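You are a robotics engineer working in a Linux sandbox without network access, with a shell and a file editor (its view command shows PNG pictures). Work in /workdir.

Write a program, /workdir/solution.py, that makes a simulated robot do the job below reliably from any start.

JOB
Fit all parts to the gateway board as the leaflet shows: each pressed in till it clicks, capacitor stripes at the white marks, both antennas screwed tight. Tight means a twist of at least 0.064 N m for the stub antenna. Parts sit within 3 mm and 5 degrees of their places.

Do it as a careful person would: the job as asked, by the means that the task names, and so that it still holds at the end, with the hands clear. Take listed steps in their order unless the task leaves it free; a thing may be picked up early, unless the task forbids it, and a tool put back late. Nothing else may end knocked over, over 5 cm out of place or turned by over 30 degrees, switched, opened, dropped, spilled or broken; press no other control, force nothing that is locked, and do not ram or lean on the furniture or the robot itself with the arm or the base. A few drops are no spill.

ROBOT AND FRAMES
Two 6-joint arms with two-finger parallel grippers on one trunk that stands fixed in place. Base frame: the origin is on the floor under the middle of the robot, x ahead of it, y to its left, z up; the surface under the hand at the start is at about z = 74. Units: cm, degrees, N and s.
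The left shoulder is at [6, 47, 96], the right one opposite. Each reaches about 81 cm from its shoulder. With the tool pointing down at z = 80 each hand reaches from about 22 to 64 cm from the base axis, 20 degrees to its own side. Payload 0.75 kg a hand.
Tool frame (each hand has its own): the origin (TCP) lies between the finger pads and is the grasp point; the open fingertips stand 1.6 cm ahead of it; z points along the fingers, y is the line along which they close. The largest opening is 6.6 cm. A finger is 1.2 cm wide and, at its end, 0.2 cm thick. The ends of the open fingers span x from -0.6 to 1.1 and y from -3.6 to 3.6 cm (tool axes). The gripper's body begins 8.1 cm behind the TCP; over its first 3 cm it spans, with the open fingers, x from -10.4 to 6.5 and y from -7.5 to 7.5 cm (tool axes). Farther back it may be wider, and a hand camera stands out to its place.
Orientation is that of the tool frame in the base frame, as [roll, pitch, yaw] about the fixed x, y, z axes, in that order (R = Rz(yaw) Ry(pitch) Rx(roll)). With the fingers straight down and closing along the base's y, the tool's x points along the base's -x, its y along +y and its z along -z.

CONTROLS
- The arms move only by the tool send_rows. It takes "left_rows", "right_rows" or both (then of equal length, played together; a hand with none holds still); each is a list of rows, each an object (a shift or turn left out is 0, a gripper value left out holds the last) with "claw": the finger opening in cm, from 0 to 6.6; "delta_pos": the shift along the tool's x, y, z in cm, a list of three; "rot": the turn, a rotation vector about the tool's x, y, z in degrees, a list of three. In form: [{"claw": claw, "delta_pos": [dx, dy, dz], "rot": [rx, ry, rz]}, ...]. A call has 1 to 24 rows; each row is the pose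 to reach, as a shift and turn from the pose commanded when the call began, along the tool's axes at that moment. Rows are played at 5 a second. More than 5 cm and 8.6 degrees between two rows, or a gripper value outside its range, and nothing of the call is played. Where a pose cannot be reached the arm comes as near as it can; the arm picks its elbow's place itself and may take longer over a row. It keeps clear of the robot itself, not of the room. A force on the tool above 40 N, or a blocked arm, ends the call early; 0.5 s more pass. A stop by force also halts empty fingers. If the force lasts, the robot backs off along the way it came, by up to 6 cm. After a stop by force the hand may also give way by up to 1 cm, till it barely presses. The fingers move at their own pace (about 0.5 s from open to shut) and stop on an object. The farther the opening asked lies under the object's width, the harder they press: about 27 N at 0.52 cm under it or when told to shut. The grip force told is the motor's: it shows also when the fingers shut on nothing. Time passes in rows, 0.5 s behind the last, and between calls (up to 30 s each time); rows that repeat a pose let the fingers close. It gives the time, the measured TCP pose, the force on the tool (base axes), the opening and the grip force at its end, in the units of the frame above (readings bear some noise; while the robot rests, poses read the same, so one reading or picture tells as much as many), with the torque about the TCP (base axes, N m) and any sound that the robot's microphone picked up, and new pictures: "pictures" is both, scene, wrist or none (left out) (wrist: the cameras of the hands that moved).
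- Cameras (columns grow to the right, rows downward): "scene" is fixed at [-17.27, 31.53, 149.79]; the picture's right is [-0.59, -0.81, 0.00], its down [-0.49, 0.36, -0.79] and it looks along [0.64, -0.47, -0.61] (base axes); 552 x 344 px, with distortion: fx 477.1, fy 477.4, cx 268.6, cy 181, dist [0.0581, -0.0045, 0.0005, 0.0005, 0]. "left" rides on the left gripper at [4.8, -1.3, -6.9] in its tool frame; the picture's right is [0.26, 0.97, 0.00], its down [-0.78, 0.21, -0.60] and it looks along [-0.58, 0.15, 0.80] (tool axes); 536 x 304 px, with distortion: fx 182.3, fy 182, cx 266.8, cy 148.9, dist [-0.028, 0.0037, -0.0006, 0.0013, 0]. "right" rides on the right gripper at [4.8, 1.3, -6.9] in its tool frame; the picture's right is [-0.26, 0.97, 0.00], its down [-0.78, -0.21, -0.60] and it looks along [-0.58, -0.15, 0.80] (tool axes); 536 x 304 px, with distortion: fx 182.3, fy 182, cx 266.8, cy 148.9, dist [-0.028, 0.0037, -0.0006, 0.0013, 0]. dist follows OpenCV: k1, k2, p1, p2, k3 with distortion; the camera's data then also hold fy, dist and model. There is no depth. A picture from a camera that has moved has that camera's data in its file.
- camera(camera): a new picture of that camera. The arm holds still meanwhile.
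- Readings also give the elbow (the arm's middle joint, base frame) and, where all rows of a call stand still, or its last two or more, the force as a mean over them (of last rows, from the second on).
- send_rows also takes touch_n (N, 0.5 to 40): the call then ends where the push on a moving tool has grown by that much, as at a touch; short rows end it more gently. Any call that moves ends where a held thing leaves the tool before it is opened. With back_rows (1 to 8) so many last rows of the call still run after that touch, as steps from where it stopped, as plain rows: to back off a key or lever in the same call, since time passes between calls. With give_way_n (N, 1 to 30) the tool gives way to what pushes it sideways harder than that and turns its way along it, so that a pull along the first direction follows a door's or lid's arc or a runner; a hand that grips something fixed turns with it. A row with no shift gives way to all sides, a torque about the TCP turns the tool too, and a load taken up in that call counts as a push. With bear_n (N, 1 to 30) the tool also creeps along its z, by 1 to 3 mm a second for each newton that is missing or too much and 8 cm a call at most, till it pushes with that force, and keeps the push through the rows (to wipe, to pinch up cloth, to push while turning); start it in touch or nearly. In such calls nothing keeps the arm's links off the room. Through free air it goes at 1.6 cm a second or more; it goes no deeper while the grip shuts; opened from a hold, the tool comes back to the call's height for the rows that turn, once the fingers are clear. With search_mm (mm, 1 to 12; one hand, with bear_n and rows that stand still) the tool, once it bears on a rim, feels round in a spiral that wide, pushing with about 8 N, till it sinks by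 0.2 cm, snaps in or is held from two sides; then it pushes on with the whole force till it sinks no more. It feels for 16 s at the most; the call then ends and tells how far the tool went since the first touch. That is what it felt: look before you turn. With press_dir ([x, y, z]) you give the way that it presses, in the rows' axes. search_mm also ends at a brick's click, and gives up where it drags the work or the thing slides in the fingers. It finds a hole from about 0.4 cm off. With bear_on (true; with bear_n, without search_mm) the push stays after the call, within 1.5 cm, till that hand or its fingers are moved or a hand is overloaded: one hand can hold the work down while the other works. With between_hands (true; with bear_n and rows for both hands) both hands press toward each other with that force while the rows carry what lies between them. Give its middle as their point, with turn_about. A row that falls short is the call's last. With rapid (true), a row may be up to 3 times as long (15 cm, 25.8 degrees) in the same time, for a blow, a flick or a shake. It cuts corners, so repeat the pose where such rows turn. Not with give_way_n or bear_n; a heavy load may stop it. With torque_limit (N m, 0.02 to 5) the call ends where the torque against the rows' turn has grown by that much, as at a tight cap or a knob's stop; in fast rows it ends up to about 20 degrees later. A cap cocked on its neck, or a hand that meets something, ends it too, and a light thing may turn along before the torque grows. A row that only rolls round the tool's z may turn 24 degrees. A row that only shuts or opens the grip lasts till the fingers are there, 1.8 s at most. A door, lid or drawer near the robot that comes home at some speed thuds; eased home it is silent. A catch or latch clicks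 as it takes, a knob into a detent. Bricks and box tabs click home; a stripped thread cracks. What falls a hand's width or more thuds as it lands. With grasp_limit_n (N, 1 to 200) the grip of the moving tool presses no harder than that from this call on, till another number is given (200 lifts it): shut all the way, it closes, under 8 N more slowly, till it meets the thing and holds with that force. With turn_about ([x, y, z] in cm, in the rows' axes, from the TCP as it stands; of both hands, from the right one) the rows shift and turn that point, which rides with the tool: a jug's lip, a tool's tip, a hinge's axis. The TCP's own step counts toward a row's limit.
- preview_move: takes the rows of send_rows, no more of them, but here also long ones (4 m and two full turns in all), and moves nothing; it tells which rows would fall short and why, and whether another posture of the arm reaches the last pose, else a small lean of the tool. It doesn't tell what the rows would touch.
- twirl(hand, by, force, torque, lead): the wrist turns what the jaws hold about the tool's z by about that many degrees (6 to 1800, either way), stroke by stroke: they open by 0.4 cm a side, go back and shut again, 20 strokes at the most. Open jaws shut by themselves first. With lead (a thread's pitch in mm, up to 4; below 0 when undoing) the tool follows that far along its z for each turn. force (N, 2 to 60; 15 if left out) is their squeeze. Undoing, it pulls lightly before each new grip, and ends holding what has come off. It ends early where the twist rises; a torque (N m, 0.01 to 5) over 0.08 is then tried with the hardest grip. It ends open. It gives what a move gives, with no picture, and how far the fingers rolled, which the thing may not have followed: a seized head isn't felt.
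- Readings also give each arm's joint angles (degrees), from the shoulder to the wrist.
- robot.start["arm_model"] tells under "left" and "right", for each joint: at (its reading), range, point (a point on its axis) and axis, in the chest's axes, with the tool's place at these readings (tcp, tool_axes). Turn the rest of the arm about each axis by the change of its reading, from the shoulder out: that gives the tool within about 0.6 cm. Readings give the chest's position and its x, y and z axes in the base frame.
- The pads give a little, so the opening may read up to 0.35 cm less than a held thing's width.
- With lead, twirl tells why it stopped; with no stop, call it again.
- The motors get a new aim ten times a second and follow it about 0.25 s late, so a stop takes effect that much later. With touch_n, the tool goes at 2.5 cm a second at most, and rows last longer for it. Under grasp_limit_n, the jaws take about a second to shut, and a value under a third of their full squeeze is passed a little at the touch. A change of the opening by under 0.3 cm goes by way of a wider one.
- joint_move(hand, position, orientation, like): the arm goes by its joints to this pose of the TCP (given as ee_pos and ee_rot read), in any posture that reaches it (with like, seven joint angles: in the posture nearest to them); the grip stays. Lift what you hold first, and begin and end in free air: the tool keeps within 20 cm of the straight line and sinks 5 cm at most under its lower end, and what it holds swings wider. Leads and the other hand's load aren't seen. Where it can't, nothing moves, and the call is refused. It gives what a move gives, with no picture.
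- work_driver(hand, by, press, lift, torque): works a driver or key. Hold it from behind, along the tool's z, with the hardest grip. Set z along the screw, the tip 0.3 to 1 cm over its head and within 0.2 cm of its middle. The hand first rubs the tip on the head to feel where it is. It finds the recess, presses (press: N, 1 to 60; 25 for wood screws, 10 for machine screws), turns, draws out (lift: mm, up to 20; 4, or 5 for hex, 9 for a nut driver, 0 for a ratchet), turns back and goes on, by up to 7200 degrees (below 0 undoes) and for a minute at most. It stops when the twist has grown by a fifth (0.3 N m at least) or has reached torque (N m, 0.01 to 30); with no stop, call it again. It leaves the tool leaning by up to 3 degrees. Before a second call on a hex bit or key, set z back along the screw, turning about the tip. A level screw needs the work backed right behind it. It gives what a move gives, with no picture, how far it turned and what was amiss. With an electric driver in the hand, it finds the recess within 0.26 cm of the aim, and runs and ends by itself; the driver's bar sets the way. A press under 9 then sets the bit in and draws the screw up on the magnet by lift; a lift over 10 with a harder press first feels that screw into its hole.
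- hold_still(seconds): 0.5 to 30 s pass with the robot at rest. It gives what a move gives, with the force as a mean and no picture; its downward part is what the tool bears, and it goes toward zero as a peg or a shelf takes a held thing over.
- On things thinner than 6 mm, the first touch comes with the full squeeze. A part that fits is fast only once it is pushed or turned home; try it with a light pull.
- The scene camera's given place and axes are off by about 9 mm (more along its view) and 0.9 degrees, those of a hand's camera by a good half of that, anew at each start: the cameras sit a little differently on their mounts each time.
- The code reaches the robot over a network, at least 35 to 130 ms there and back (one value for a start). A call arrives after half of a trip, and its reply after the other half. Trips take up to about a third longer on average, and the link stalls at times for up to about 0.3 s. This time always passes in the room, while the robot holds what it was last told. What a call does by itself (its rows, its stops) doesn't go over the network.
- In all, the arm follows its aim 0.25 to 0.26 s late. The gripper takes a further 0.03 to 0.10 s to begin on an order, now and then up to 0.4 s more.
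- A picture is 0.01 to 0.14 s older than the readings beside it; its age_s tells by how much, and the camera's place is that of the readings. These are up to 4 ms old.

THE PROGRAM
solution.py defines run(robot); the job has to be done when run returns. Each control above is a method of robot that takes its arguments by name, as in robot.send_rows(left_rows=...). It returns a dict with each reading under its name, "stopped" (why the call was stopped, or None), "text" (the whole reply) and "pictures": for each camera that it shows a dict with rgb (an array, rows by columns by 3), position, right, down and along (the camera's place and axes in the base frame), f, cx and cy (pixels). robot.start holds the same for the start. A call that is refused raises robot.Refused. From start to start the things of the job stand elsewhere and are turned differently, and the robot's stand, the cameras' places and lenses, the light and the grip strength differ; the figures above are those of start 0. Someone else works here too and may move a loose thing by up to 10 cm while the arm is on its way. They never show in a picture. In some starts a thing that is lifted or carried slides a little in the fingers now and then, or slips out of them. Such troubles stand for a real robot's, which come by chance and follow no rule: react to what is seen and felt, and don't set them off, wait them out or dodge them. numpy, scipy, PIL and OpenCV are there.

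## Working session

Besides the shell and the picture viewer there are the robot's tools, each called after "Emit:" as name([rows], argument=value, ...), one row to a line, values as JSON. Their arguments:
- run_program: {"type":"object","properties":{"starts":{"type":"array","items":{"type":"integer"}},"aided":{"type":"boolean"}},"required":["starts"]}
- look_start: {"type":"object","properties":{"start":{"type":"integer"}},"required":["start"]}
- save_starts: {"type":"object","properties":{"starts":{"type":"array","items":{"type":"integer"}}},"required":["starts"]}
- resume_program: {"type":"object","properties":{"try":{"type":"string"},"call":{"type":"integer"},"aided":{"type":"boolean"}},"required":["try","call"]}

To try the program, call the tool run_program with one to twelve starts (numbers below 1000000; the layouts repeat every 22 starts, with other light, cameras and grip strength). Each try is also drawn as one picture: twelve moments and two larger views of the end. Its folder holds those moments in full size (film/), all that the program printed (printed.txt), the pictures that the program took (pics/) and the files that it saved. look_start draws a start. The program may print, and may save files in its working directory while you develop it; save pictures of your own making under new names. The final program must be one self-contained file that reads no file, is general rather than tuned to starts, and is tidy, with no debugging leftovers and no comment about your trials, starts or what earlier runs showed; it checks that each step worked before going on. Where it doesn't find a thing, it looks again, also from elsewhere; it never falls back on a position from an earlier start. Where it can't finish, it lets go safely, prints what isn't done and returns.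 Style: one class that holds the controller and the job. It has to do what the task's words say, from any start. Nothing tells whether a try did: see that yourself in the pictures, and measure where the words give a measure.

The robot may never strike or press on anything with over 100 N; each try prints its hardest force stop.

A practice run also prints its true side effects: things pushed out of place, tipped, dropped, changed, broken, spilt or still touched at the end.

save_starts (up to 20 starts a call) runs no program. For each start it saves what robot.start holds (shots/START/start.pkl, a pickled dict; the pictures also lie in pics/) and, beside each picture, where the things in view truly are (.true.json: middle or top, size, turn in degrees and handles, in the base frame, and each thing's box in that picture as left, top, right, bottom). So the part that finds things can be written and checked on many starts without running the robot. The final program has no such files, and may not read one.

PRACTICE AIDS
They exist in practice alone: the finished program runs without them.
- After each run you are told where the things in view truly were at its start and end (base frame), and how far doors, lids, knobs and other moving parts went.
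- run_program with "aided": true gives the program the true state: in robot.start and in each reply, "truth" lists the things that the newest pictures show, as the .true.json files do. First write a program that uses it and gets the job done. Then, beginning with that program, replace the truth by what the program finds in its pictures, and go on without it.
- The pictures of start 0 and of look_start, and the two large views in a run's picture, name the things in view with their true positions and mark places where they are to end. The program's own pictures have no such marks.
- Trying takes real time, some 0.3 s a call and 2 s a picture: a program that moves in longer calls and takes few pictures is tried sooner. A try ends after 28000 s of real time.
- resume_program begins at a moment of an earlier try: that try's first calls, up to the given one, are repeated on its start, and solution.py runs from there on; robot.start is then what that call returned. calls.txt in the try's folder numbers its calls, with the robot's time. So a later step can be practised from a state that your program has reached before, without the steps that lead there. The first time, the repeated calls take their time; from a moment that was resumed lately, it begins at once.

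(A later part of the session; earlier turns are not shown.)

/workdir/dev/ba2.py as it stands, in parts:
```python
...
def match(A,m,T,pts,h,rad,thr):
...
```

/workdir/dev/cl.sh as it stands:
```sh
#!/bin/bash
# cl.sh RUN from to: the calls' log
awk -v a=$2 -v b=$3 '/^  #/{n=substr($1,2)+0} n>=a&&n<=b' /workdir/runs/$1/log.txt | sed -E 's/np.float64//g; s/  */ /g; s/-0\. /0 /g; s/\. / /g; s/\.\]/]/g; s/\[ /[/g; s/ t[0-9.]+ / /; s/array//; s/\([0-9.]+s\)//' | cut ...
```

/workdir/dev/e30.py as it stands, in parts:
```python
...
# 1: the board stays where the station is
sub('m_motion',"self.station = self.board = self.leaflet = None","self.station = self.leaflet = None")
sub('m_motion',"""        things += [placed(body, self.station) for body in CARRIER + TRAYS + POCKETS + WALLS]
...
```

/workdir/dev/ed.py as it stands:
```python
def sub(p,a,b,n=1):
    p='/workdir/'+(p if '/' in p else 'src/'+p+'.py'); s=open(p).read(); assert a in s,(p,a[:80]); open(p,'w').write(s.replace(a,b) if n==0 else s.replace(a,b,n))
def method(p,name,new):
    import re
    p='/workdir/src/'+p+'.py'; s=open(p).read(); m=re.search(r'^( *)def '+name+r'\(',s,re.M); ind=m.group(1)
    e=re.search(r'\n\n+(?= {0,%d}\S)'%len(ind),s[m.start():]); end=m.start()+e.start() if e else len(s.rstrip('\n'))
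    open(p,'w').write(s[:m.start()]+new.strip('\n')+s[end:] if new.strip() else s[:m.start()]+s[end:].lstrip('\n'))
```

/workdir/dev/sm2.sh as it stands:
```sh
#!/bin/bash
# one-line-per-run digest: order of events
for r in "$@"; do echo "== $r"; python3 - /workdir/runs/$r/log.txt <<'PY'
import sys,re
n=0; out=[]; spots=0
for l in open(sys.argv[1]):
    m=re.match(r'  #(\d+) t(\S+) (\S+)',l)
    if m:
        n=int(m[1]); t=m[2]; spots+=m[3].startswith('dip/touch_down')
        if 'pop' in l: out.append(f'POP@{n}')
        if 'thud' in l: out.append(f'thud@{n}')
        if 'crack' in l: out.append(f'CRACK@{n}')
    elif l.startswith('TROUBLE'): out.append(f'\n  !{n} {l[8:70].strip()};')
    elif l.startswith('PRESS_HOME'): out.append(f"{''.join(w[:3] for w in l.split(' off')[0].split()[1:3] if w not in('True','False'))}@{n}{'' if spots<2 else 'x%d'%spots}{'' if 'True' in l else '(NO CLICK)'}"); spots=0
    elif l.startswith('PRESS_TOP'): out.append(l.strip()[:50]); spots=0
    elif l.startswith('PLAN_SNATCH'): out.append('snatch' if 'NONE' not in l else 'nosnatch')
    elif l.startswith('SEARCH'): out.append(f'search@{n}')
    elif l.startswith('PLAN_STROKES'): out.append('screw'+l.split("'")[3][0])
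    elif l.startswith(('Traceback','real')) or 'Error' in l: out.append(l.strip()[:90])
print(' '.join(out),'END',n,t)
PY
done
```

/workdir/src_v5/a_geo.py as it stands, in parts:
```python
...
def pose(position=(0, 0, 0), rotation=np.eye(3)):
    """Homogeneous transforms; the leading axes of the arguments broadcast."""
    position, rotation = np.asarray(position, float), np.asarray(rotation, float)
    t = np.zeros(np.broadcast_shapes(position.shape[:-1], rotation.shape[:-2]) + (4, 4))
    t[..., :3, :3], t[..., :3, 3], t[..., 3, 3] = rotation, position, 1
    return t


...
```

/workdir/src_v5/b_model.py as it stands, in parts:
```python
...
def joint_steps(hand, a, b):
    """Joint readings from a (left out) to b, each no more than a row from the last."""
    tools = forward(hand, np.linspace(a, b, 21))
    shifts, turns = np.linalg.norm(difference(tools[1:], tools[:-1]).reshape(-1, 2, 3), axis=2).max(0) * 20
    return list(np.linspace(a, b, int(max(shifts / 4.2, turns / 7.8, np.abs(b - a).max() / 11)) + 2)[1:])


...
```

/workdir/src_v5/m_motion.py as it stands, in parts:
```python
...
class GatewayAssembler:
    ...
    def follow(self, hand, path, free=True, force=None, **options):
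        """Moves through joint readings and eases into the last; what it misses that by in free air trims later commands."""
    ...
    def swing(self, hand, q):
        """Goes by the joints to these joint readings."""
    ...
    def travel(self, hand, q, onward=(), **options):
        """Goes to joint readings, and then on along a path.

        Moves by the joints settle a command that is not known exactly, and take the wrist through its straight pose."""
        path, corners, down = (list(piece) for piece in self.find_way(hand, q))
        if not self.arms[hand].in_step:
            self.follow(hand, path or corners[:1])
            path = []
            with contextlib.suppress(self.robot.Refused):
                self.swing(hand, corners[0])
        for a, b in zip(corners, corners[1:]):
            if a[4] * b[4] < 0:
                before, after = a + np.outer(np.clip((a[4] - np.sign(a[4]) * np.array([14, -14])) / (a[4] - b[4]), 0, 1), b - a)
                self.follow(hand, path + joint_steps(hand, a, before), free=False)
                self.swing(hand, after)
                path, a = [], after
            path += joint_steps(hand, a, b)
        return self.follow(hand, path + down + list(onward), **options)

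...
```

```bash
cd /workdir/dev; python - <<'E'
from ed import *
sub('m_motion','''                before, after = a + np.outer(np.clip((a[4] - np.sign(a[4]) * np.array([14, -14])) / (a[4] - b[4]), 0, 1), b - a)
                self.follow(hand, path + joint_steps(hand, a, before), free=False)
                self.swing(hand, after)
                path, a = [], after
''','''                straight = a + (b - a) * a[4] / (a[4] - b[4])
                before, *through = straight + np.outer(np.sign(a[4]) * np.array([6, -2.2, -8]), np.eye(6)[4])
                self.follow(hand, path + joint_steps(hand, a, before) + through, free=False)
                path, a = [], through[-1]
''')
sub('m_motion','''Moves by the joints settle a command that is not known exactly, and take the wrist through its straight pose."""''','''A move by the joints settles a command that is not known exactly. The wrist passes its straight pose by itself."""''')
E
./sm2.sh 027_start{3,11,13,14,15,16,17,18} | sed 's/ it found no way there; nothing moved;/R/' | tr -d '\n' | sed 's/==/\n==/g; s/  */ /g; s/ real [^E]*END/ END/g'; echo
```

```text
== 027_start3smacan@71(NO CLICK) !74 the small can has shifted in the fingers; smacan@102 loncan@125 medcan@163 heasin@183 heasin@222 redfus@243 blufus@283 5-wplu@307 !336R !378R !381R !384R !387R thud@388 3-wplu@415 search@422 !456R !459R !462R !465R thud@466 search@474 !506R !509R END 509 1114.2
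== 027_start11loncan@71 medcan@114 smacan@136 heasin@167x2 heasin@204 !240R !243R !246R !249R thud@250 redfus@274 search@289 blufus@354 5-wplu@378 3-wplu@403 4-wplu@431 rel@462x2 rel@509 rel@550 !590R !611R cap@637 cap@674 orarad@700 !737R !757R purrad@790 ant@813 screwl snatch snatch snatch !1027R snatch snatch snatch snatch snatch snatch !1124R thud@1127 !1128 the left hand lost its part; search@1140 ant@1193 screwr END 1315 2716.4
== 027_start13smacan@75 POP@102 loncan@102(NO CLICK) PRESS_TOP ('long can', True, ['snap']) (0.4s) search@180 search@191 search@196 search@199 search@229 search@270 search@306 snatch !326 the medium can is not gripped as it should be; heasin@356 heasin@381 blufus@420 search@434 search@437 search@440 redfus@475 5-wplu@544 4-wplu@571 search@579 search@587 search@588 search@590 search@591 search@593 search@595 search@598 search@601 search@640 search@641 search@645 search@648 search@653 search@655 search@658 search@696 !697 the 3-way plug has been moved; search@702 search@740 search@779 rel@806 snatch rel@851 snatch !902R !905R !908R !911R thud@912 search@921 snatch !969R !972R !975R !978R thud@979 search@986 snatch !997 the left hand lost its part; search@1006 rel@1049 cap@1110 cap@1192x5(NO CLICK) !1196 the capacitor has shifted in the fingers; END 1205 3226.0
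== 027_start14loncan@83 smacan@105 medcan@145 heasin@169 heasin@210 snatch blufus@266 search@281 search@288 search@294 snatch redfus@363x3 5-wplu@387 3-wplu@418 search@445 4-wplu@466 rel@494 rel@532 rel@558 !582 the capacitor does not sit in the hand as planned; cap@613 !646R !667R !764 the capacitor does not go into C2; !857 the capacitor does not go into C2; cap@883x15 !916R !934R orarad@961 snatch !1012R !1015R !1018R END 1018 2107.6
== 027_start15smacan@78 snatch medcan@139 loncan@180 heasin@217 heasin@241 blufus@292 search@306 redfus@329 5-wplu@357 3-wplu@384 search@390 4-wplu@411 rel@432 rel@459 !475R rel@504 !535R cap@588x2 !623 the capacitor is not gripped as it should be; search@630 cap@677 POP@678 PRESS_TOP ('heat sink', np.False_, []) (0.8s) PRESS_TOP ('capacitor', np.True_, []) (0.6s) PRESS_TOP ('capacitor', np.True_, []) (0.7s) !728R orarad@758 !789R !808R purrad@841 !843 no hand can look there; ant@866 screwr !1011 no hand can look there; !1011 no hand can look there; !1011 no hand can look there; !1011 no hand can look there; !1011 no hand can look there; END 1011 1988.3
== 027_start16medcan@66 POP@92 loncan@92(NO CLICK) PRESS_TOP ('long can', True, ['snap']) (0.3s) snatch !115R !118R !121R !124R thud@125 search@134 !188 the small can has shifted in the fingers; !281 the small can does not go into SH2; smacan@352x18(NO CLICK) smacan@368(NO CLICK) smacan@385(NO CLICK) PRESS_TOP ('small can', np.True_, []) (0.4s) heasin@441 heasin@464 snatch !535 the red fuse has shifted in the fingers; !560R blufus@611x3 redfus@633 5-wplu@659 3-wplu@697x2 4-wplu@752x4(NO CLICK) PRESS_TOP ('4-way plug', np.False_, []) (0.6s) !780 the 4-way plug does not sit in the hand as planned; 4-wplu@851 rel@895 rel@920 rel@946 !991R !1016R END 1016 1932.2
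== 027_start17loncan@74 medcan@112 smacan@137 heasin@161 heasin@204 redfus@240 snatch blufus@301 5-wplu@325 3-wplu@352 4-wplu@385 rel@407 rel@428 snatch rel@487 !514 the capacitor does not sit in the hand as planned; cap@587x2 cap@612 POP@613 PRESS_TOP ('heat sink', np.False_, []) (0.6s) PRESS_TOP ('capacitor', np.True_, []) (0.5s) PRESS_TOP ('capacitor', np.True_, []) (0.5s) snatch orarad@714 search@722 search@724 search@728 !756R purrad@786 !788 no hand can look there; ant@812 screwr !963 no hand can look there; !963 no hand can look there; !963 no hand can look there; !963 no hand can look there; !963 no hand can look there; search@967 search@971 search@977 search@980 search@985 search@989 search@995 search@998 search@1003 search@1007 search@1012 search@1019 search@1063 search@1092 !1092 no hand can look there; !1092 no hand can look there; !1092 no hand can look there; !1092 no hand can look there; END 1092 2270.3
== 027_start18smacan@70 loncan@90 medcan@114 heasin@135 heasin@190x2 blufus@232 redfus@270x2(NO CLICK) !274 the red fuse has shifted in the fingers; redfus@308(NO CLICK) PRESS_TOP ('red fuse', np.False_, []) (0.6s) search@339 snatch redfus@391 4-wplu@419 5-wplu@448 3-wplu@473 rel@515 !531R rel@567 rel@613 !663R !763R !787R !790R !793R !796R thud@797 cap@830 search@838 search@841 search@843 search@846 search@855 search@858 search@860 search@863 search@866 search@870 search@873 search@875 search@878 search@882 search@887 search@890 search@926 search@956 search@992 search@1023 snatch !1074R !1115R !1170R !1188R END 1188 2541.9
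```

```bash
cd /workdir/dev; ./cl.sh 027_start17 604 636 150 | grep -v "line_up\|travel"; ./cl.sh 027_start15 674 680 150; grep "^PLAN capa" ../runs/027_start1[57]/log.txt | cut -c20-220 | tail -9
```

```text
 #606 dip/touch_down r* [0.01 8.52 0.07] rv [-0.2 -0.2 0.7] F [-4 -4 8] w 2.0 28.4 
 #607 bear/feel_in r* [0 8.48 0.05] rv [-0.6 -0.4 0.9] F [2 2 7] w 2.0 28.7 
 #608 bear/feel_in r* [-0.07 8.45 -0.1 ] rv [-0.7 -0.3 0.6] F [0 0 8] w 2.0 28.5 
 #609 bear/feel_in r* [-0.08 8.41 -0.14] rv [-0.8 -0.4 0.7] F [2 2 15] w 2.0 28.8 
 #610 bear/feel_in r* [-0.11 8.36 -0.38] rv [-0.8 -0.4 0.5] F [5 3 20] w 2.0 28.5 
FEEL_IN capacitor True off [-0.11 -0.12 0.2 -0.72 -0.12 0.53] depth 0.60 
 #611 creep/press_home r* [-0.2 8.42 -0.57] rv [-0.4 -0.2 0.3] F [-2 -2 3] w 2.0 28.6 heard: snap
 #612 bear/press_home r* [-0.2 8.39 -0.56] rv [-0.4 -0.3 0.1] F [1 -1 7] w 2.0 28.5 
PRESS_HOME capacitor True off [-0.19 -0.08 0.01 -0.31 0.04 0.1 ] 
 #613 let_go/insert r [-1.43 8.03 1.79] z [0.66 0.25 -0.71] F [0 -1 5] w 3.44 0.0 heard: pop
 #614 lift/let_go r [-1.55 8.17 5.3 ] z [0.66 0.26 -0.71] F [6 7 -7] w 3.52 0.1 heard: snap
 #615 rest/press_top r [-1.57 8.16 5.29] z [0.66 0.26 -0.71] F [2 0 1] w 0.0 23.9 
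 #619 creep/press_top r [-0.23 3.43 4.86] z [0.01 0 -1 ] F [2 0 4] w 0.0 23.9 
 #623 dip/touch_down r [-0.04 3.51 3.81] z [-0.02 -0.02 -1 ] F [-8 -7 4] w 0.0 24.2 
 #624 bear/press_top r [-0.03 3.5 3.82] z [-0.01 -0.01 -1 ] F [5 4 13] w 0.0 24.2 
 #625 bear/press_top r [-0.02 3.49 3.82] z [-0.01 -0.01 -1 ] F [-1 -1 20] w 0.0 23.7 
 #626 bear/press_top r [-0.01 3.48 3.82] z [-0.01 -0.01 -1 ] F [3 2 27] w 0.0 23.7 
 #627 bear/press_top r [-0.01 3.47 3.82] z [-0.01 -0.01 -1 ] F [6 5 33] w 0.0 24.0 
 #628 bear/press_top r [0 3.46 3.83] z [-0.01 -0.01 -1 ] F [-2 -3 35] w 0.0 24.0 
 #629 lift/press_top r [-0.07 3.49 7.24] z [-0.02 -0.01 -1 ] F [1 1 -6] w 0.0 23.2 
 #630 rest/press_top r [0.02 3.56 7.25] z [-0.01 -0.01 -1 ] F [7 4 -2] w 6.58 0.1 
PRESS_TOP ('heat sink', np.False_, []) 
 #631 rest/press_top r [0.02 3.5 7.26] z [-0.01 -0.01 -1 ] F [-2 -2 -1] w 0.03 25.4 
 #634 creep/press_top r [-0.76 11.9 5.72] z [0.2 0 -0.98] F [2 1 4] w 0.03 26.0 
 #674 creep/press_home r* [-0.1 8.49 -0.36] rv [-0.4 0.9 0.2] F [-3 -1 5] w 2.01 27.4 
 #675 bear/press_home r* [-0.1 8.46 -0.37] rv [-0.6 0.7 0.2] F [3 3 10] w 2.01 27.3 
 #676 bear/press_home r* [-0.12 8.44 -0.59] rv [-0.9 0.5 0.7] F [5 6 10] w 2.01 26.8 heard: snap
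 #677 bear/press_home r* [-0.12 8.46 -0.6 ] rv [-0.8 0.2 0.8] F [2 2 3] w 2.01 26.5 
PRESS_HOME capacitor True off [-0.1 -0.08 -0.05 -0.71 0.29 0.83] 
 #678 let_go/insert r [-1.23 8.06 1.85] z [0.67 0.19 -0.72] F [2 2 3] w 3.51 0.0 heard: pop
 #679 lift/let_go r [-1.14 8.26 5.47] z [0.68 0.19 -0.71] F [3 2 -6] w 3.63 0.1 heard: snap
 #680 rest/press_top r [-1.07 8.35 5.55] z [0.68 0.19 -0.71] F [1 3 -2] w 0.0 24.8 
/log.txt:PLAN capacitor [ 32.5 -30.   75.1] up[-0.76  0.65 -0.  ] m1.13 ex -> right C2 more0 slant 46>45 w2.17+1.4 tip[ 0.31 -0.18  3.54] y[-0.5  -0.87  0.  ] camup -0.7>0.7 (1.2s)
/log.txt:PLAN capacitor [ 26.6 -14.8  75.1] up[-0.96 -0.29  0.  ] m1.08 ex -> right None more1 slant 2>15 w2.18+1.4 tip[0.23 0.06 2.1 ] y[-0.26  0.97  0.  ] camup -0.0>-0.0 (2.2s)
/log.txt:PLAN capacitor [ 32.4 -30.8  75.1] up[-0.95 -0.31 -0.  ] m1.06 ex -> right C2 more0 slant 45>45 w2.18+1.4 tip[0.35 0.09 1.74] y[ 0.26 -0.97  0.  ] camup -0.7>0.7 (0.6s)
/log.txt:PLAN capacitor [ 30.6 -33.   75. ] up[-0.44  0.9   0.  ] m1.05 ex -> right None more1 slant 19>15 w2.15+1.4 tip[ 0.17 -0.17  2.1 ] y[-0.71 -0.71  0.  ] camup 0.0>-0.0 (3.2s)
/log.txt:PLAN capacitor [ 58.6 -38.   75.6] up[-0.74 -0.67  0.  ] m0.83 ex -> right C1 more0 slant 46>45 w2.17+1.4 tip[0.31 0.18 1.74] y[ 0.5  -0.87  0.  ] camup -0.7>0.7 (0.7s)
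/log.txt:PLAN capacitor [ 29.7 -23.4  75.1] up[-0.96 -0.28 -0.01] m1.02 ex -> right None more1 slant 1>15 w2.18+1.4 tip[0.23 0.06 2.1 ] y[-0.26  0.97  0.  ] camup 0.0>-0.0 (2.0s)
/log.txt:PLAN capacitor [ 32.2 -30.1  75.1] up[-0.65  0.76  0.  ] m1.11 ex -> right None more1 slant 4>15 w2.15+1.4 tip[ 0.17 -0.17  2.1 ] y[-0.71 -0.71  0.  ] camup 0.0>-0.0 (1.4s)
/log.txt:PLAN capacitor [ 32.4 -30.2  75.1] up[-0.75  0.66 -0.  ] m1.12 ex -> right C1 more0 slant 46>45 w2.17+1.4 tip[ 0.21 -0.12  1.74] y[-0.5  -0.87  0.  ] camup -0.7>0.7 (0.5s)
/log.txt:PLAN capacitor [ 32.4 -21.9  75. ] up[-0.98 -0.19 -0.  ] m1.08 ex -> right C2 more0 slant 45>45 w2.18+1.4 tip[0.23 0.06 1.74] y[ 0.26 -0.97  0.  ] camup -0.7>0.7 (0.6s)
```

```bash
cd /workdir; sed -n 27,100p src/n_calibrate.py; grep -h "^PRESS_HOME.*True" runs/02[67]_*/log.txt | python -c "
import sys,re,collections,numpy as np
S=collections.defaultdict(list)
for l in sys.stdin:
    m=re.match(r'PRESS_HOME (.*) True off \[(.*?)\]',l); S[m[1].split()[-1]].append([float(x) for x in m[2].split()[:3]])
for k,v in S.items(): print(k,len(v),np.median(v,0).round(2),np.std(v,0).round(2))"
```

```text
    def viewpoint(self, hands, target, distances, dislike, ignore=None):
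        """The hand and joint readings that best show a point; dislike rates sight lines and joint readings."""
        options = []
        for hand in hands:
            arm = self.arms[hand]
            for rank, distance in enumerate(distances):
                tools = pose(target - ATTITUDES @ (arm.mount[:3, 3] + distance * SIGHT[hand]), ATTITUDES)
                q, room = self.posture(hand, tools)
                tools, q, room = tools[room > 0], q[room > 0], room[room > 0]
                cost = (dislike(tools[:, :3, :3] @ SIGHT[hand], q) + 8 * rank + 0.04 * np.abs(q - arm.q).sum(1)
                        + np.maximum(8 - room, 0))
                options += zip(cost, [hand] * len(q), q, tools)
        options.sort(key=lambda option: option[0])
        obstacles = self.obstacles()
        screens = [(o.body, o.place) for o in self.obstacles(ignore) if np.linalg.norm(
            np.clip(target, o.low, o.high) - target) < 8]
        for _, hand, q, tool in options[:250]:
            eye = (tool @ self.arms[hand].mount)[:3, 3]
            if (clearance(tool[None], *self.hand_points(hand, OPEN), obstacles, 1.2)[0] >= 1.2
                    and nearest_entry(screens, eye, (target - eye)[None])[0] > 0.97):
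                return hand, q
        raise Trouble("no hand can look there")

    def look_from(self, hand, q):
        self.use(hand)
        view = self.travel(hand, q, look=self.arms[hand].claw == OPEN)
        return view or self.rest(hand, OPEN, look=True)

    def scene_view(self):
        picture = self.robot.camera(camera="scene")["pictures"]["scene"]
        axes = np.c_[picture["right"], picture["down"], picture["along"]]
        return Record(rgb=picture["rgb"].astype(np.float32), lens=lens_of(picture),
                      camera=pose(picture["position"], axes))

    def locate_station(self):
        """Finds the board, its trays and the leaflet roughly, with the arms out of the way."""
        for hand in HANDS:
            self.swing(hand, PARKED)
        view = self.scene_view()
        self.station, value = max((find_station(view, self.rng) for _ in range(2)), key=lambda found: found[1])
        if value < 0.55:
            raise Trouble("the board is not in sight")
        mat = apply(inverse(view.camera) @ self.station, grid((-12, 13), range(-44, 45, 4), TABLE_LEVEL))
        view.rgb *= balance(np.median(sample(view.rgb, project(view.lens, mat)), 0))
        self.leaflet = max((find_leaflet(view, self.station, self.rng) for _ in range(2)), key=lambda f: f[1])[0]

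    def calibrate_arm(self, hand, targets):
        """Looks at the station in many postures of the wrist, and fits the arm's model to what it sees."""
        arm = self.arms[hand]
        tried = [np.full(6, 999.0)]

        def dislike(sights, q):
            apart = np.linalg.norm((q[:, None] - tried) * [1, 1, 1, 1, 1, 0.4], axis=2).min(1)
            return np.maximum(slant(sights) - (40 if arm.board_fits else 20), 0) - 0.5 * np.minimum(apart, 80)

        for target in targets:
            known = len(arm.board_fits)
            distances = (17, 21, 25, 30, 36) if known > 1 else (26, 31, 36)
            _, q = self.viewpoint([hand], apply(self.station, target), distances, dislike)
            tried.append(q)
            view = self.look_from(hand, q)
            if len(arm.mount_fits) < 2:
                self.learn_mount(view)
            spread = (2, 2, 1, 3, 3, 4) if known == 0 else (1, 1, 0.7, 2, 2, 2.5) if known < 3 else (0.3,) * 3 + (0.7,) * 3
            self.learn_board(view, spread)
        if len(arm.board_fits) < 3 or not arm.mount_fits:
            raise Trouble("the %s arm could not be calibrated" % hand)

    def sweep(self, spots, distance):
        """Takes pictures from this distance until all these spots of the bench have been seen."""
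        views = []
        spots = spots[np.argsort(spots[:, 1] + 0.3 * spots[:, 0])]
        while len(spots):
            near = np.linalg.norm((spots - spots[0]) * [1, 0.6, 1], axis=1) < 0.55 * distance
can 48 [ 0.03  0.   -0.11] [0.04 0.04 0.1 ]
sink 33 [ 0.01 -0.05  0.12] [0.03 0.08 0.11]
fuse 33 [-0.07 -0.02  0.03] [0.04 0.08 0.11]
plug 43 [-0.01  0.   -0.02] [0.05 0.09 0.13]
relay 42 [ 0.01  0.04 -0.08] [0.04 0.07 0.1 ]
capacitor 24 [-0.05 -0.   -0.04] [0.05 0.05 0.07]
card 20 [-0.02 -0.04  0.02] [0.1  0.04 0.08]
antenna 14 [0.06 0.02 0.09] [0.09 0.08 0.08]
```

```bash
cd /workdir; ls; wc -l src/*; cat build.sh; ls runs | tail -30
```

```text
__pycache__
build.sh
dev
mont.py
pics
runs
shots
solution.py
src
src_v1
src_v2
src_v3
src_v4
src_v5
start0
up.py
v
   183 src/a_geo.py
   296 src/b_model.py
   171 src/b_parts.py
   203 src/c_see.py
   450 src/d_fit.py
   112 src/e_plan.py
   302 src/m_motion.py
   173 src/n_calibrate.py
   124 src/o_find.py
   136 src/p_plan.py
   263 src/q_handle.py
    68 src/r_screw.py
   148 src/s_job.py
     4 src/z_run.py
  2633 total
#!/bin/bash
# build.sh [dev scripts...]: with scripts, a development build; without, the final program
cd /workdir
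if [ $# -gt 0 ]; then cat src/[a-y]_*.py dev/dbg.py "$@" > solution.py; else cat src/[a-z]_*.py > solution.py; fi
python -m py_compile solution.py && wc -l solution.py
021_start2
021_start5
022_start1
023_start1
024_start3
024_start4
024_start7
024_start9
025_start0
025_start12
025_start2
025_start5
026_start1
026_start10
026_start11
026_start3
026_start4
026_start6
026_start7
026_start8
027_start1
027_start10
027_start11
027_start13
027_start14
027_start15
027_start16
027_start17
027_start18
027_start3
```

```bash
cd /workdir; cat src/q_handle.py
```

```text
    # ------------------------------------------------------------ handling a part

    def go_over(self, hand, tool, height, **options):
        """Travels to that much short of a true pose, coming down the last stretch straight; gives the view from there."""
        q, room = self.posture(hand, shifted(tool, height * way_in(tool)))
        if room < 0:
            raise Trouble("the %s hand cannot get there" % hand)
        down = self.rise(hand, q, self.tool_at(hand, q)[2, 3] + 1.5)[::-1]
        return self.travel(hand, down[0], down[1:], look=True, **options)

    def lift(self, hand, height, **options):
        """Draws the hand up from where it is."""
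        return self.follow(hand, self.rise(hand, self.arms[hand].q, self.tool(hand)[2, 3] + max(height, 0.1), 1.2)[1:], **options)

    def pick(self, part, carry):
        """Takes a loose part up."""
        hand, kind, arm = carry.hand, part.kind, self.arms[carry.hand]
        tool, tip = part.place @ carry.hold, pose(FINGERTIP)
        roomy = all(clearance(shifted(tool, 2.5 * way_in(tool))[None], *self.hand_points(hand, width), self.obstacles(), 0.5) >= 0.5
                    for width in np.linspace(carry.opening, OPEN, 3))
        self.use(hand)
        if arm.claw != (OPEN if roomy else carry.opening):
            self.rest(hand, OPEN if roomy else carry.opening)
        view = self.go_over(hand, tool, 2.5)
        if self.is_gone(part, [view]):
            self.perceive([view])
            raise Trouble("the %s has been moved" % kind.name)
        patches = self.patches_at([view], middle_of(kind, part.place), self.others(part), 3.2)
        if patches:
            prior = np.diag(1 / np.square([0.2, 0.2, 0.05, 0.7, 0.7, 4]))
            part.place = fit_edges(kind, part.place, patches, prior)
        tool, part.examined = part.place @ carry.hold, False
        above = shifted(tool, way_in(tool)) @ tip
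        self.rest(hand, carry.opening)
        self.creep(hand, above, tip)
        self.line_up(hand, above, tip, 0.08)
        thin = part.flat and np.ptp(apply(part.place, kind.hull.vertices)[:, 2]) < 0.8
        for attempt in range(3):
            self.creep(hand, shifted(tool, -(0.2 * thin + 0.08 * attempt) * EZ) @ tip, tip, free=not thin)
            if (self.tool(hand) @ tip - tool @ tip)[2, 3] < 0.1:
                break
        self.line_up(hand, tool @ tip, tip, 0.09, free=not thin)
        before = inverse(self.tool(hand)) @ part.place
        self.sounds.clear()
        self.rest(hand, 0 if carry.rough else carry.width - 1)
        if not (arm.width > 0.6 * carry.width if carry.rough else -0.35 < arm.width - carry.width < 0.15):
            self.let_go(hand, carry.opening)
            raise Trouble("the %s is not gripped as it should be" % kind.name)
        part.state, arm.held, part.gripped, part.in_hand = "held", part, arm.width, self.centred(hand, part, before)
        seen = self.refit_held(hand, self.lift(hand, 3.0, look=True), fresh=True)
        if not carry.rough and not (seen and self.still_suits(part, carry)):
            raise Trouble("the %s does not sit in the hand as planned" % kind.name)

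    def still_suits(self, part, carry):
        """Whether a carry can be finished with the part held as it is."""
        tool = carry.goal @ inverse(part.in_hand)
        if angle_of(part.in_hand[:3, :3] @ carry.hold[:3, :3]) < 15:
            return True
        carry.release = self.free_opening(carry.hand, tool, carry.width, self.obstacles())
        return carry.release is not None and self.awkwardness(carry.hand, tool[None])[0] < 8

    def centred(self, hand, part, in_hand):
        """A part's pose in the hand once the fingers have squared it up."""
        faces = part.kind.bulk[0].planes[:, :3] @ in_hand[:3, :3].T
        closing = faces[faces[:, 1].argmax()]
        if part.kind.cylinder and abs(in_hand[1, 2]) < 0.7:
            closing = unit(EY - in_hand[1, 2] * in_hand[:3, 2])
        middle = pose(part.kind.bulk[0].vertices.mean(0))
        shift = np.median(self.arms[hand].grip_middles) - (in_hand @ middle)[1, 3]
        return nudged(in_hand @ middle, np.r_[shift * EY, np.degrees(np.cross(closing, EY))]) @ inverse(middle)

    def refit_held(self, hand, view, fresh=False):
        """Checks how a part sits in the hand: closely after a fresh grasp, later only for a clear slip; tells if it shows."""
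        part = self.arms[hand].held
        kind, place, axes = part.kind, view.tool @ part.in_hand, np.kron(np.eye(2), view.tool[:3, :3])
        patches, free = [patch_of(view, middle_of(kind, place), 3.6, doubts=["green"])], axes[:, [0, 2, 4]].T

        def fitted(start, shift, swing):
            prior = axes @ np.diag(1 / np.square([shift, 0.07, shift, 0.2, swing, 0.2])) @ axes.T
            return fit_edges(kind, start, patches, prior)

        def merit(steps):
            return rough_scores(kind, moved(kind, place, steps @ free), patches, 0.06) - np.square(steps / (2, 2, 50)).sum(1)

        near = fitted(place, *((0.06, 0.5) if part.flat else (0.15, 3)))
        far = fitted(moved(kind, place, best_of(merit, np.array([0.3, 0.3, 8]), 5, 100, self.rng)[0] @ free), 0.15, 3)
        (old, most), (new, more) = (fine_score(kind, spot, patches) for spot in (near, far))
        new *= min(most / max(more, 0.1), 1)
        slid = new > max(old + 0.25 * most, 0.45 * most) and np.abs(apply(far, kind.hull.vertices) - apply(near, kind.hull.vertices)).max() > 0.25
        place = far if slid else near if fresh else place
        if kind.name == "capacitor" and (fresh or slid):
            turned, part.stripe = capacitor_aligned(place, patches)
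            place = turned if part.stripe > CLEAR_STRIPE else place
        if fresh and part.flat and old > 0.7 * most:
            self.arms[hand].grip_middles.append(apply(inverse(view.tool) @ near, kind.bulk[0].vertices.mean(0))[1])
        part.in_hand = self.centred(hand, part, inverse(view.tool) @ place)
        return not belies(kind, place, patches[0], -0.1)

    def let_go(self, hand, opening, pushing=False):
        """Opens the fingers where they are, with the arm at ease or still pushing, and draws them up."""
        self.arms[hand].held = None
        if pushing:
            self.send(hand, [self.arms[hand].command], opening)
        else:
            self.rest(hand, opening)
        self.lift(hand, 3.5)

    def lay_down(self, part, carry):
        """Sets the held part down on the mat."""
        hand, kind = carry.hand, part.kind
        self.refit_held(hand, self.go_over(hand, carry.goal @ inverse(part.in_hand), 1.2))
        self.creep(hand, shifted(carry.goal, -0.15 * EZ), part.in_hand, free=False)
        if self.place_of(part)[2, 3] > carry.goal[2, 3] + 0.08:
            self.creep(hand, shifted(carry.goal, -0.25 * EZ), part.in_hand, free=False)
        part.place = laid(kind, self.place_of(part), TABLE_HEIGHT)
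        part.state, part.flat, part.examined = "loose", True, False
        self.let_go(hand, carry.release)

    def board_shift(self, view, otherwise=np.eye(4)):
        """The transform from where the board is to where the arm's model has it in the posture of this view."""
        fit = measure_board(view, inverse(self.station) @ view.camera, (0.25, 0.25, 0.1, 0.3, 0.3, 0.5),
                            self.board_blockers(), self.rng)
        shift, tip = view.camera @ inverse(self.station @ fit.camera), apply(view.tool, FINGERTIP)
        trusted = fit.found >= max(30, 0.55 * fit.tried) and np.linalg.norm(apply(shift, tip) - tip) < 0.6
        return shift if trusted else otherwise

    def sight_socket(self, part, carry, over):
        """Brings the held part close over its socket; gives the seat as the arm's model has it there, and the view."""
        hand, goal = carry.hand, self.goal_of(part, carry)
        view = self.go_over(hand, shifted(goal, over) @ inverse(part.in_hand), 1.2)
        self.refit_held(hand, view)
        shift = self.board_shift(view)
        view = self.creep(hand, shifted(shift @ goal, over + 0.4 * EZ), part.in_hand, look=True)
        self.refit_held(hand, view)
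        return self.board_shift(view, shift) @ goal, view

    def goal_of(self, part, carry):
        return pose(self.seat_of(part.kind, carry.socket)[:3, 3], carry.goal[:3, :3])

    def clicked(self):
        """Whether something has clicked home since the sounds were cleared, and has not come out again."""
        return self.sounds[-1:] == ["snap"]

    def note_pop(self, hand):
        """A seated part has been heard to come out: those nearest to the hand are to be pushed home anew."""
        tip = apply(self.tool(hand), FINGERTIP)
        clipped = [part for part in self.seated() if part.kind.name != "antenna"]
        for part in sorted(clipped, key=lambda part: np.linalg.norm(middle_of(part.kind, part.place) - tip))[:3]:
            part.fast, part.tries = False, 0

    def feel_in(self, part, hand, mouth, seat, depth):
        """Sets the held part down at a spot and pushes harder while it sinks; gives its offsets from the seat on the way,
        and whether it went in."""
        self.touch_down(hand, mouth, part.in_hand, 0.35)
        offs = [(self.place_of(part) - seat)[:3, 3]]
        for force in (3, 6) if part.kind.name == "antenna" else (4, 9, 14, 20):
            self.bear(hand, part.in_hand, -force * EZ, self.pull(part, mouth) + WIGGLE[-1 if force < 5 else 0:])
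            offs.append((self.place_of(part) - seat)[:3, 3])
            astray = min(np.linalg.norm((part.place - aim)[:2, 3]) for aim in (mouth, seat)) > 0.2
            if self.clicked() or offs[-1][2] < depth - 0.3 and not astray:
                return np.array(offs), True
            if force > 9 and (astray or offs[-1][2] > offs[1][2] - 0.12):
                break
        return np.array(offs), False

    def pull(self, part, aim):
        """The sideways shift that draws the held part back toward the pose that it is aimed at."""
        return np.clip((aim - self.place_of(part))[:3, 3] * (0.8, 0.8, 0), -0.15, 0.15)

    def press_home(self, part, hand, seat):
        """Pushes a part that has entered its socket till it clicks; tells whether it did."""
        entered, screwed = self.place_of(part), part.kind.name == "antenna"
        if not self.clicked():
            self.creep(hand, shifted(entered, (seat - entered)[2, 3] * EZ), part.in_hand, free=False)
        for force in () if screwed else (7, 12, 16, 20, 24, 28):
            if self.clicked() or (self.place_of(part) - seat)[2, 3] < -0.5:
                break
            self.bear(hand, part.in_hand, -force * EZ, [self.pull(part, entered)])
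        self.bear(hand, part.in_hand, -3 * EZ)
        return (self.place_of(part) - seat)[2, 3] < 0.3 if screwed else self.clicked()

    def insert(self, part, carry):
        """Presses the held part into its socket, trying the spots where its mouth most likely is."""
        hand, kind = carry.hand, part.kind
        level = depth = SOCKETS[carry.socket][2] - kind.seat[2]
        if kind.name == "capacitor" and part.stripe < CLEAR_STRIPE:
            raise Trouble("the capacitor's stripe cannot be made out")
        earlier = len(self.setbacks_at(kind, carry.goal))
        self.setbacks.append(Record(point=middle_of(kind, carry.goal), hand=hand, axes=(carry.goal @ carry.hold)[:3, :3]))
        seat, view = self.sight_socket(part, carry, depth * EZ - 0.15 * self.station[:3, 0] * ("plug" in kind.name))
        odds = offset_odds(self.tool(hand))
        for _ in range(min(6 + 2 * earlier, 12)):
            mouth = shifted(seat, OFFSETS[(catches(OFFSETS[:, None] - OFFSETS) @ odds).argmax()] + level * EZ)
            try:
                offs, entered = self.feel_in(part, hand, mouth, seat, depth)
                inside = entered and (self.press_home(part, hand, seat) or self.stands_in(part, hand, seat, depth, view, earlier > 1))
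            except Trouble:
                inside = self.clicked()
                if not inside:
                    raise
            if inside:
                part.state, part.socket, part.place = "seated", carry.socket, self.goal_of(part, carry)
                part.turns = part.tries = 0
                part.fast, self.parts = self.clicked() and kind.name != "antenna", self.others(part) + [part]
                return self.let_go(hand, carry.release, pushing=True)
            odds = odds * (1 - catches(OFFSETS - offs[:, None]).max(0))
            level = np.clip(offs[0, 2], depth, depth + 0.3)
            self.hop(hand, part.in_hand, max(self.place_of(part)[2, 3], seat[2, 3] + level) + 0.15)
            if not sits_still(part, view, self.rest(hand, look=True)):
                raise Trouble("the %s has shifted in the fingers" % kind.name)
        raise Trouble("the %s does not go into %s" % (kind.name, carry.socket))

    def stands_in(self, part, hand, seat, depth, before, lenient):
        """Whether a look shows the held part upright and well inside its socket; a tall one must not have shifted."""
        view = self.rest(hand, look=True)
        steady = lenient or part.kind.height < 3 or sits_still(part, before, view)
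        if steady and part.kind.name != "antenna":
            self.refit_held(hand, view)
            off = difference(self.place_of(part), seat)
            return np.linalg.norm(off[:2]) < 0.25 and off[2] < depth - 0.25 and np.linalg.norm(off[3:5]) < 9
        return False

    def press_top(self, part):
        """Pushes a part that stands in its socket home with the shut fingertips; if it stays proud, it counts as loose."""
        tip, obstacles, options = pose(FINGERTIP), self.obstacles(part), []
        tools = pose(apply(part.place, part.kind.height * EZ), ATTITUDES) @ inverse(tip)
        for hand in HANDS:
            room = clearance(tools, *hand_skin(self.arms[hand].mount, 0), obstacles, 0.5)
            costs = self.awkwardness(hand, tools) + slant(tools[:, :3, 2]) / 10 + 20 * (0.5 - room)
            options.append((costs.min(), hand, tools[costs.argmin()]))
        hand, tool = min(options, key=lambda option: option[0])[1:]
        self.use(hand)
        self.rest(hand, 0)
        top = self.board_shift(self.go_over(hand, tool, 2.2)) @ tool @ tip
        self.sounds.clear()
        self.creep(hand, shifted(top, 1.2 * EZ), tip)
        with contextlib.suppress(Trouble):
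            self.touch_down(hand, top, tip, 0)
            for force in (8, 15, 21, 26, 30):
                if not self.clicked() and (self.tool(hand) @ tip - top)[2, 3] > -0.6:
                    self.bear(hand, tip, -force * EZ)
        gap = (self.tool(hand) @ tip - top)[2, 3]
        part.fast = self.clicked() or -0.6 < gap < 0.15
        if not part.fast and gap > 0:
            part.state, part.place, part.flat, part.examined = "loose", shifted(part.place, gap * EZ), False, True
        elif not part.fast:
            self.forget(part)
        self.lift(hand, 3.5)
        self.rest(hand, OPEN)

    def put_aside(self, hand):
        """Lays the held part down on free mat: on one of its sides if the hand can, else as it is held or from an upright hand."""
        part, obstacles = self.arms[hand].held, self.obstacles()
        as_held = [resting(part.kind.hull.vertices, np.zeros(3), up) for up in (self.place_of(part)[2, :3], -part.in_hand[2, :3])]
        for rests, gap in ((part.kind.rests, 0), (as_held, 0), (as_held, 0.5), (as_held, 1.5)):
            places = shifted(self.staging_places(part, rests), gap * EZ)
            tools = places @ inverse(part.in_hand)
            for i in np.argsort(self.awkwardness(hand, tools))[:60]:
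                opening = self.free_opening(hand, tools[i], part.gripped + 0.1, obstacles)
                if opening:
                    return self.lay_down(part, Record(hand=hand, goal=places[i], release=opening))
        raise Trouble("no place for the %s" % part.kind.name)
```

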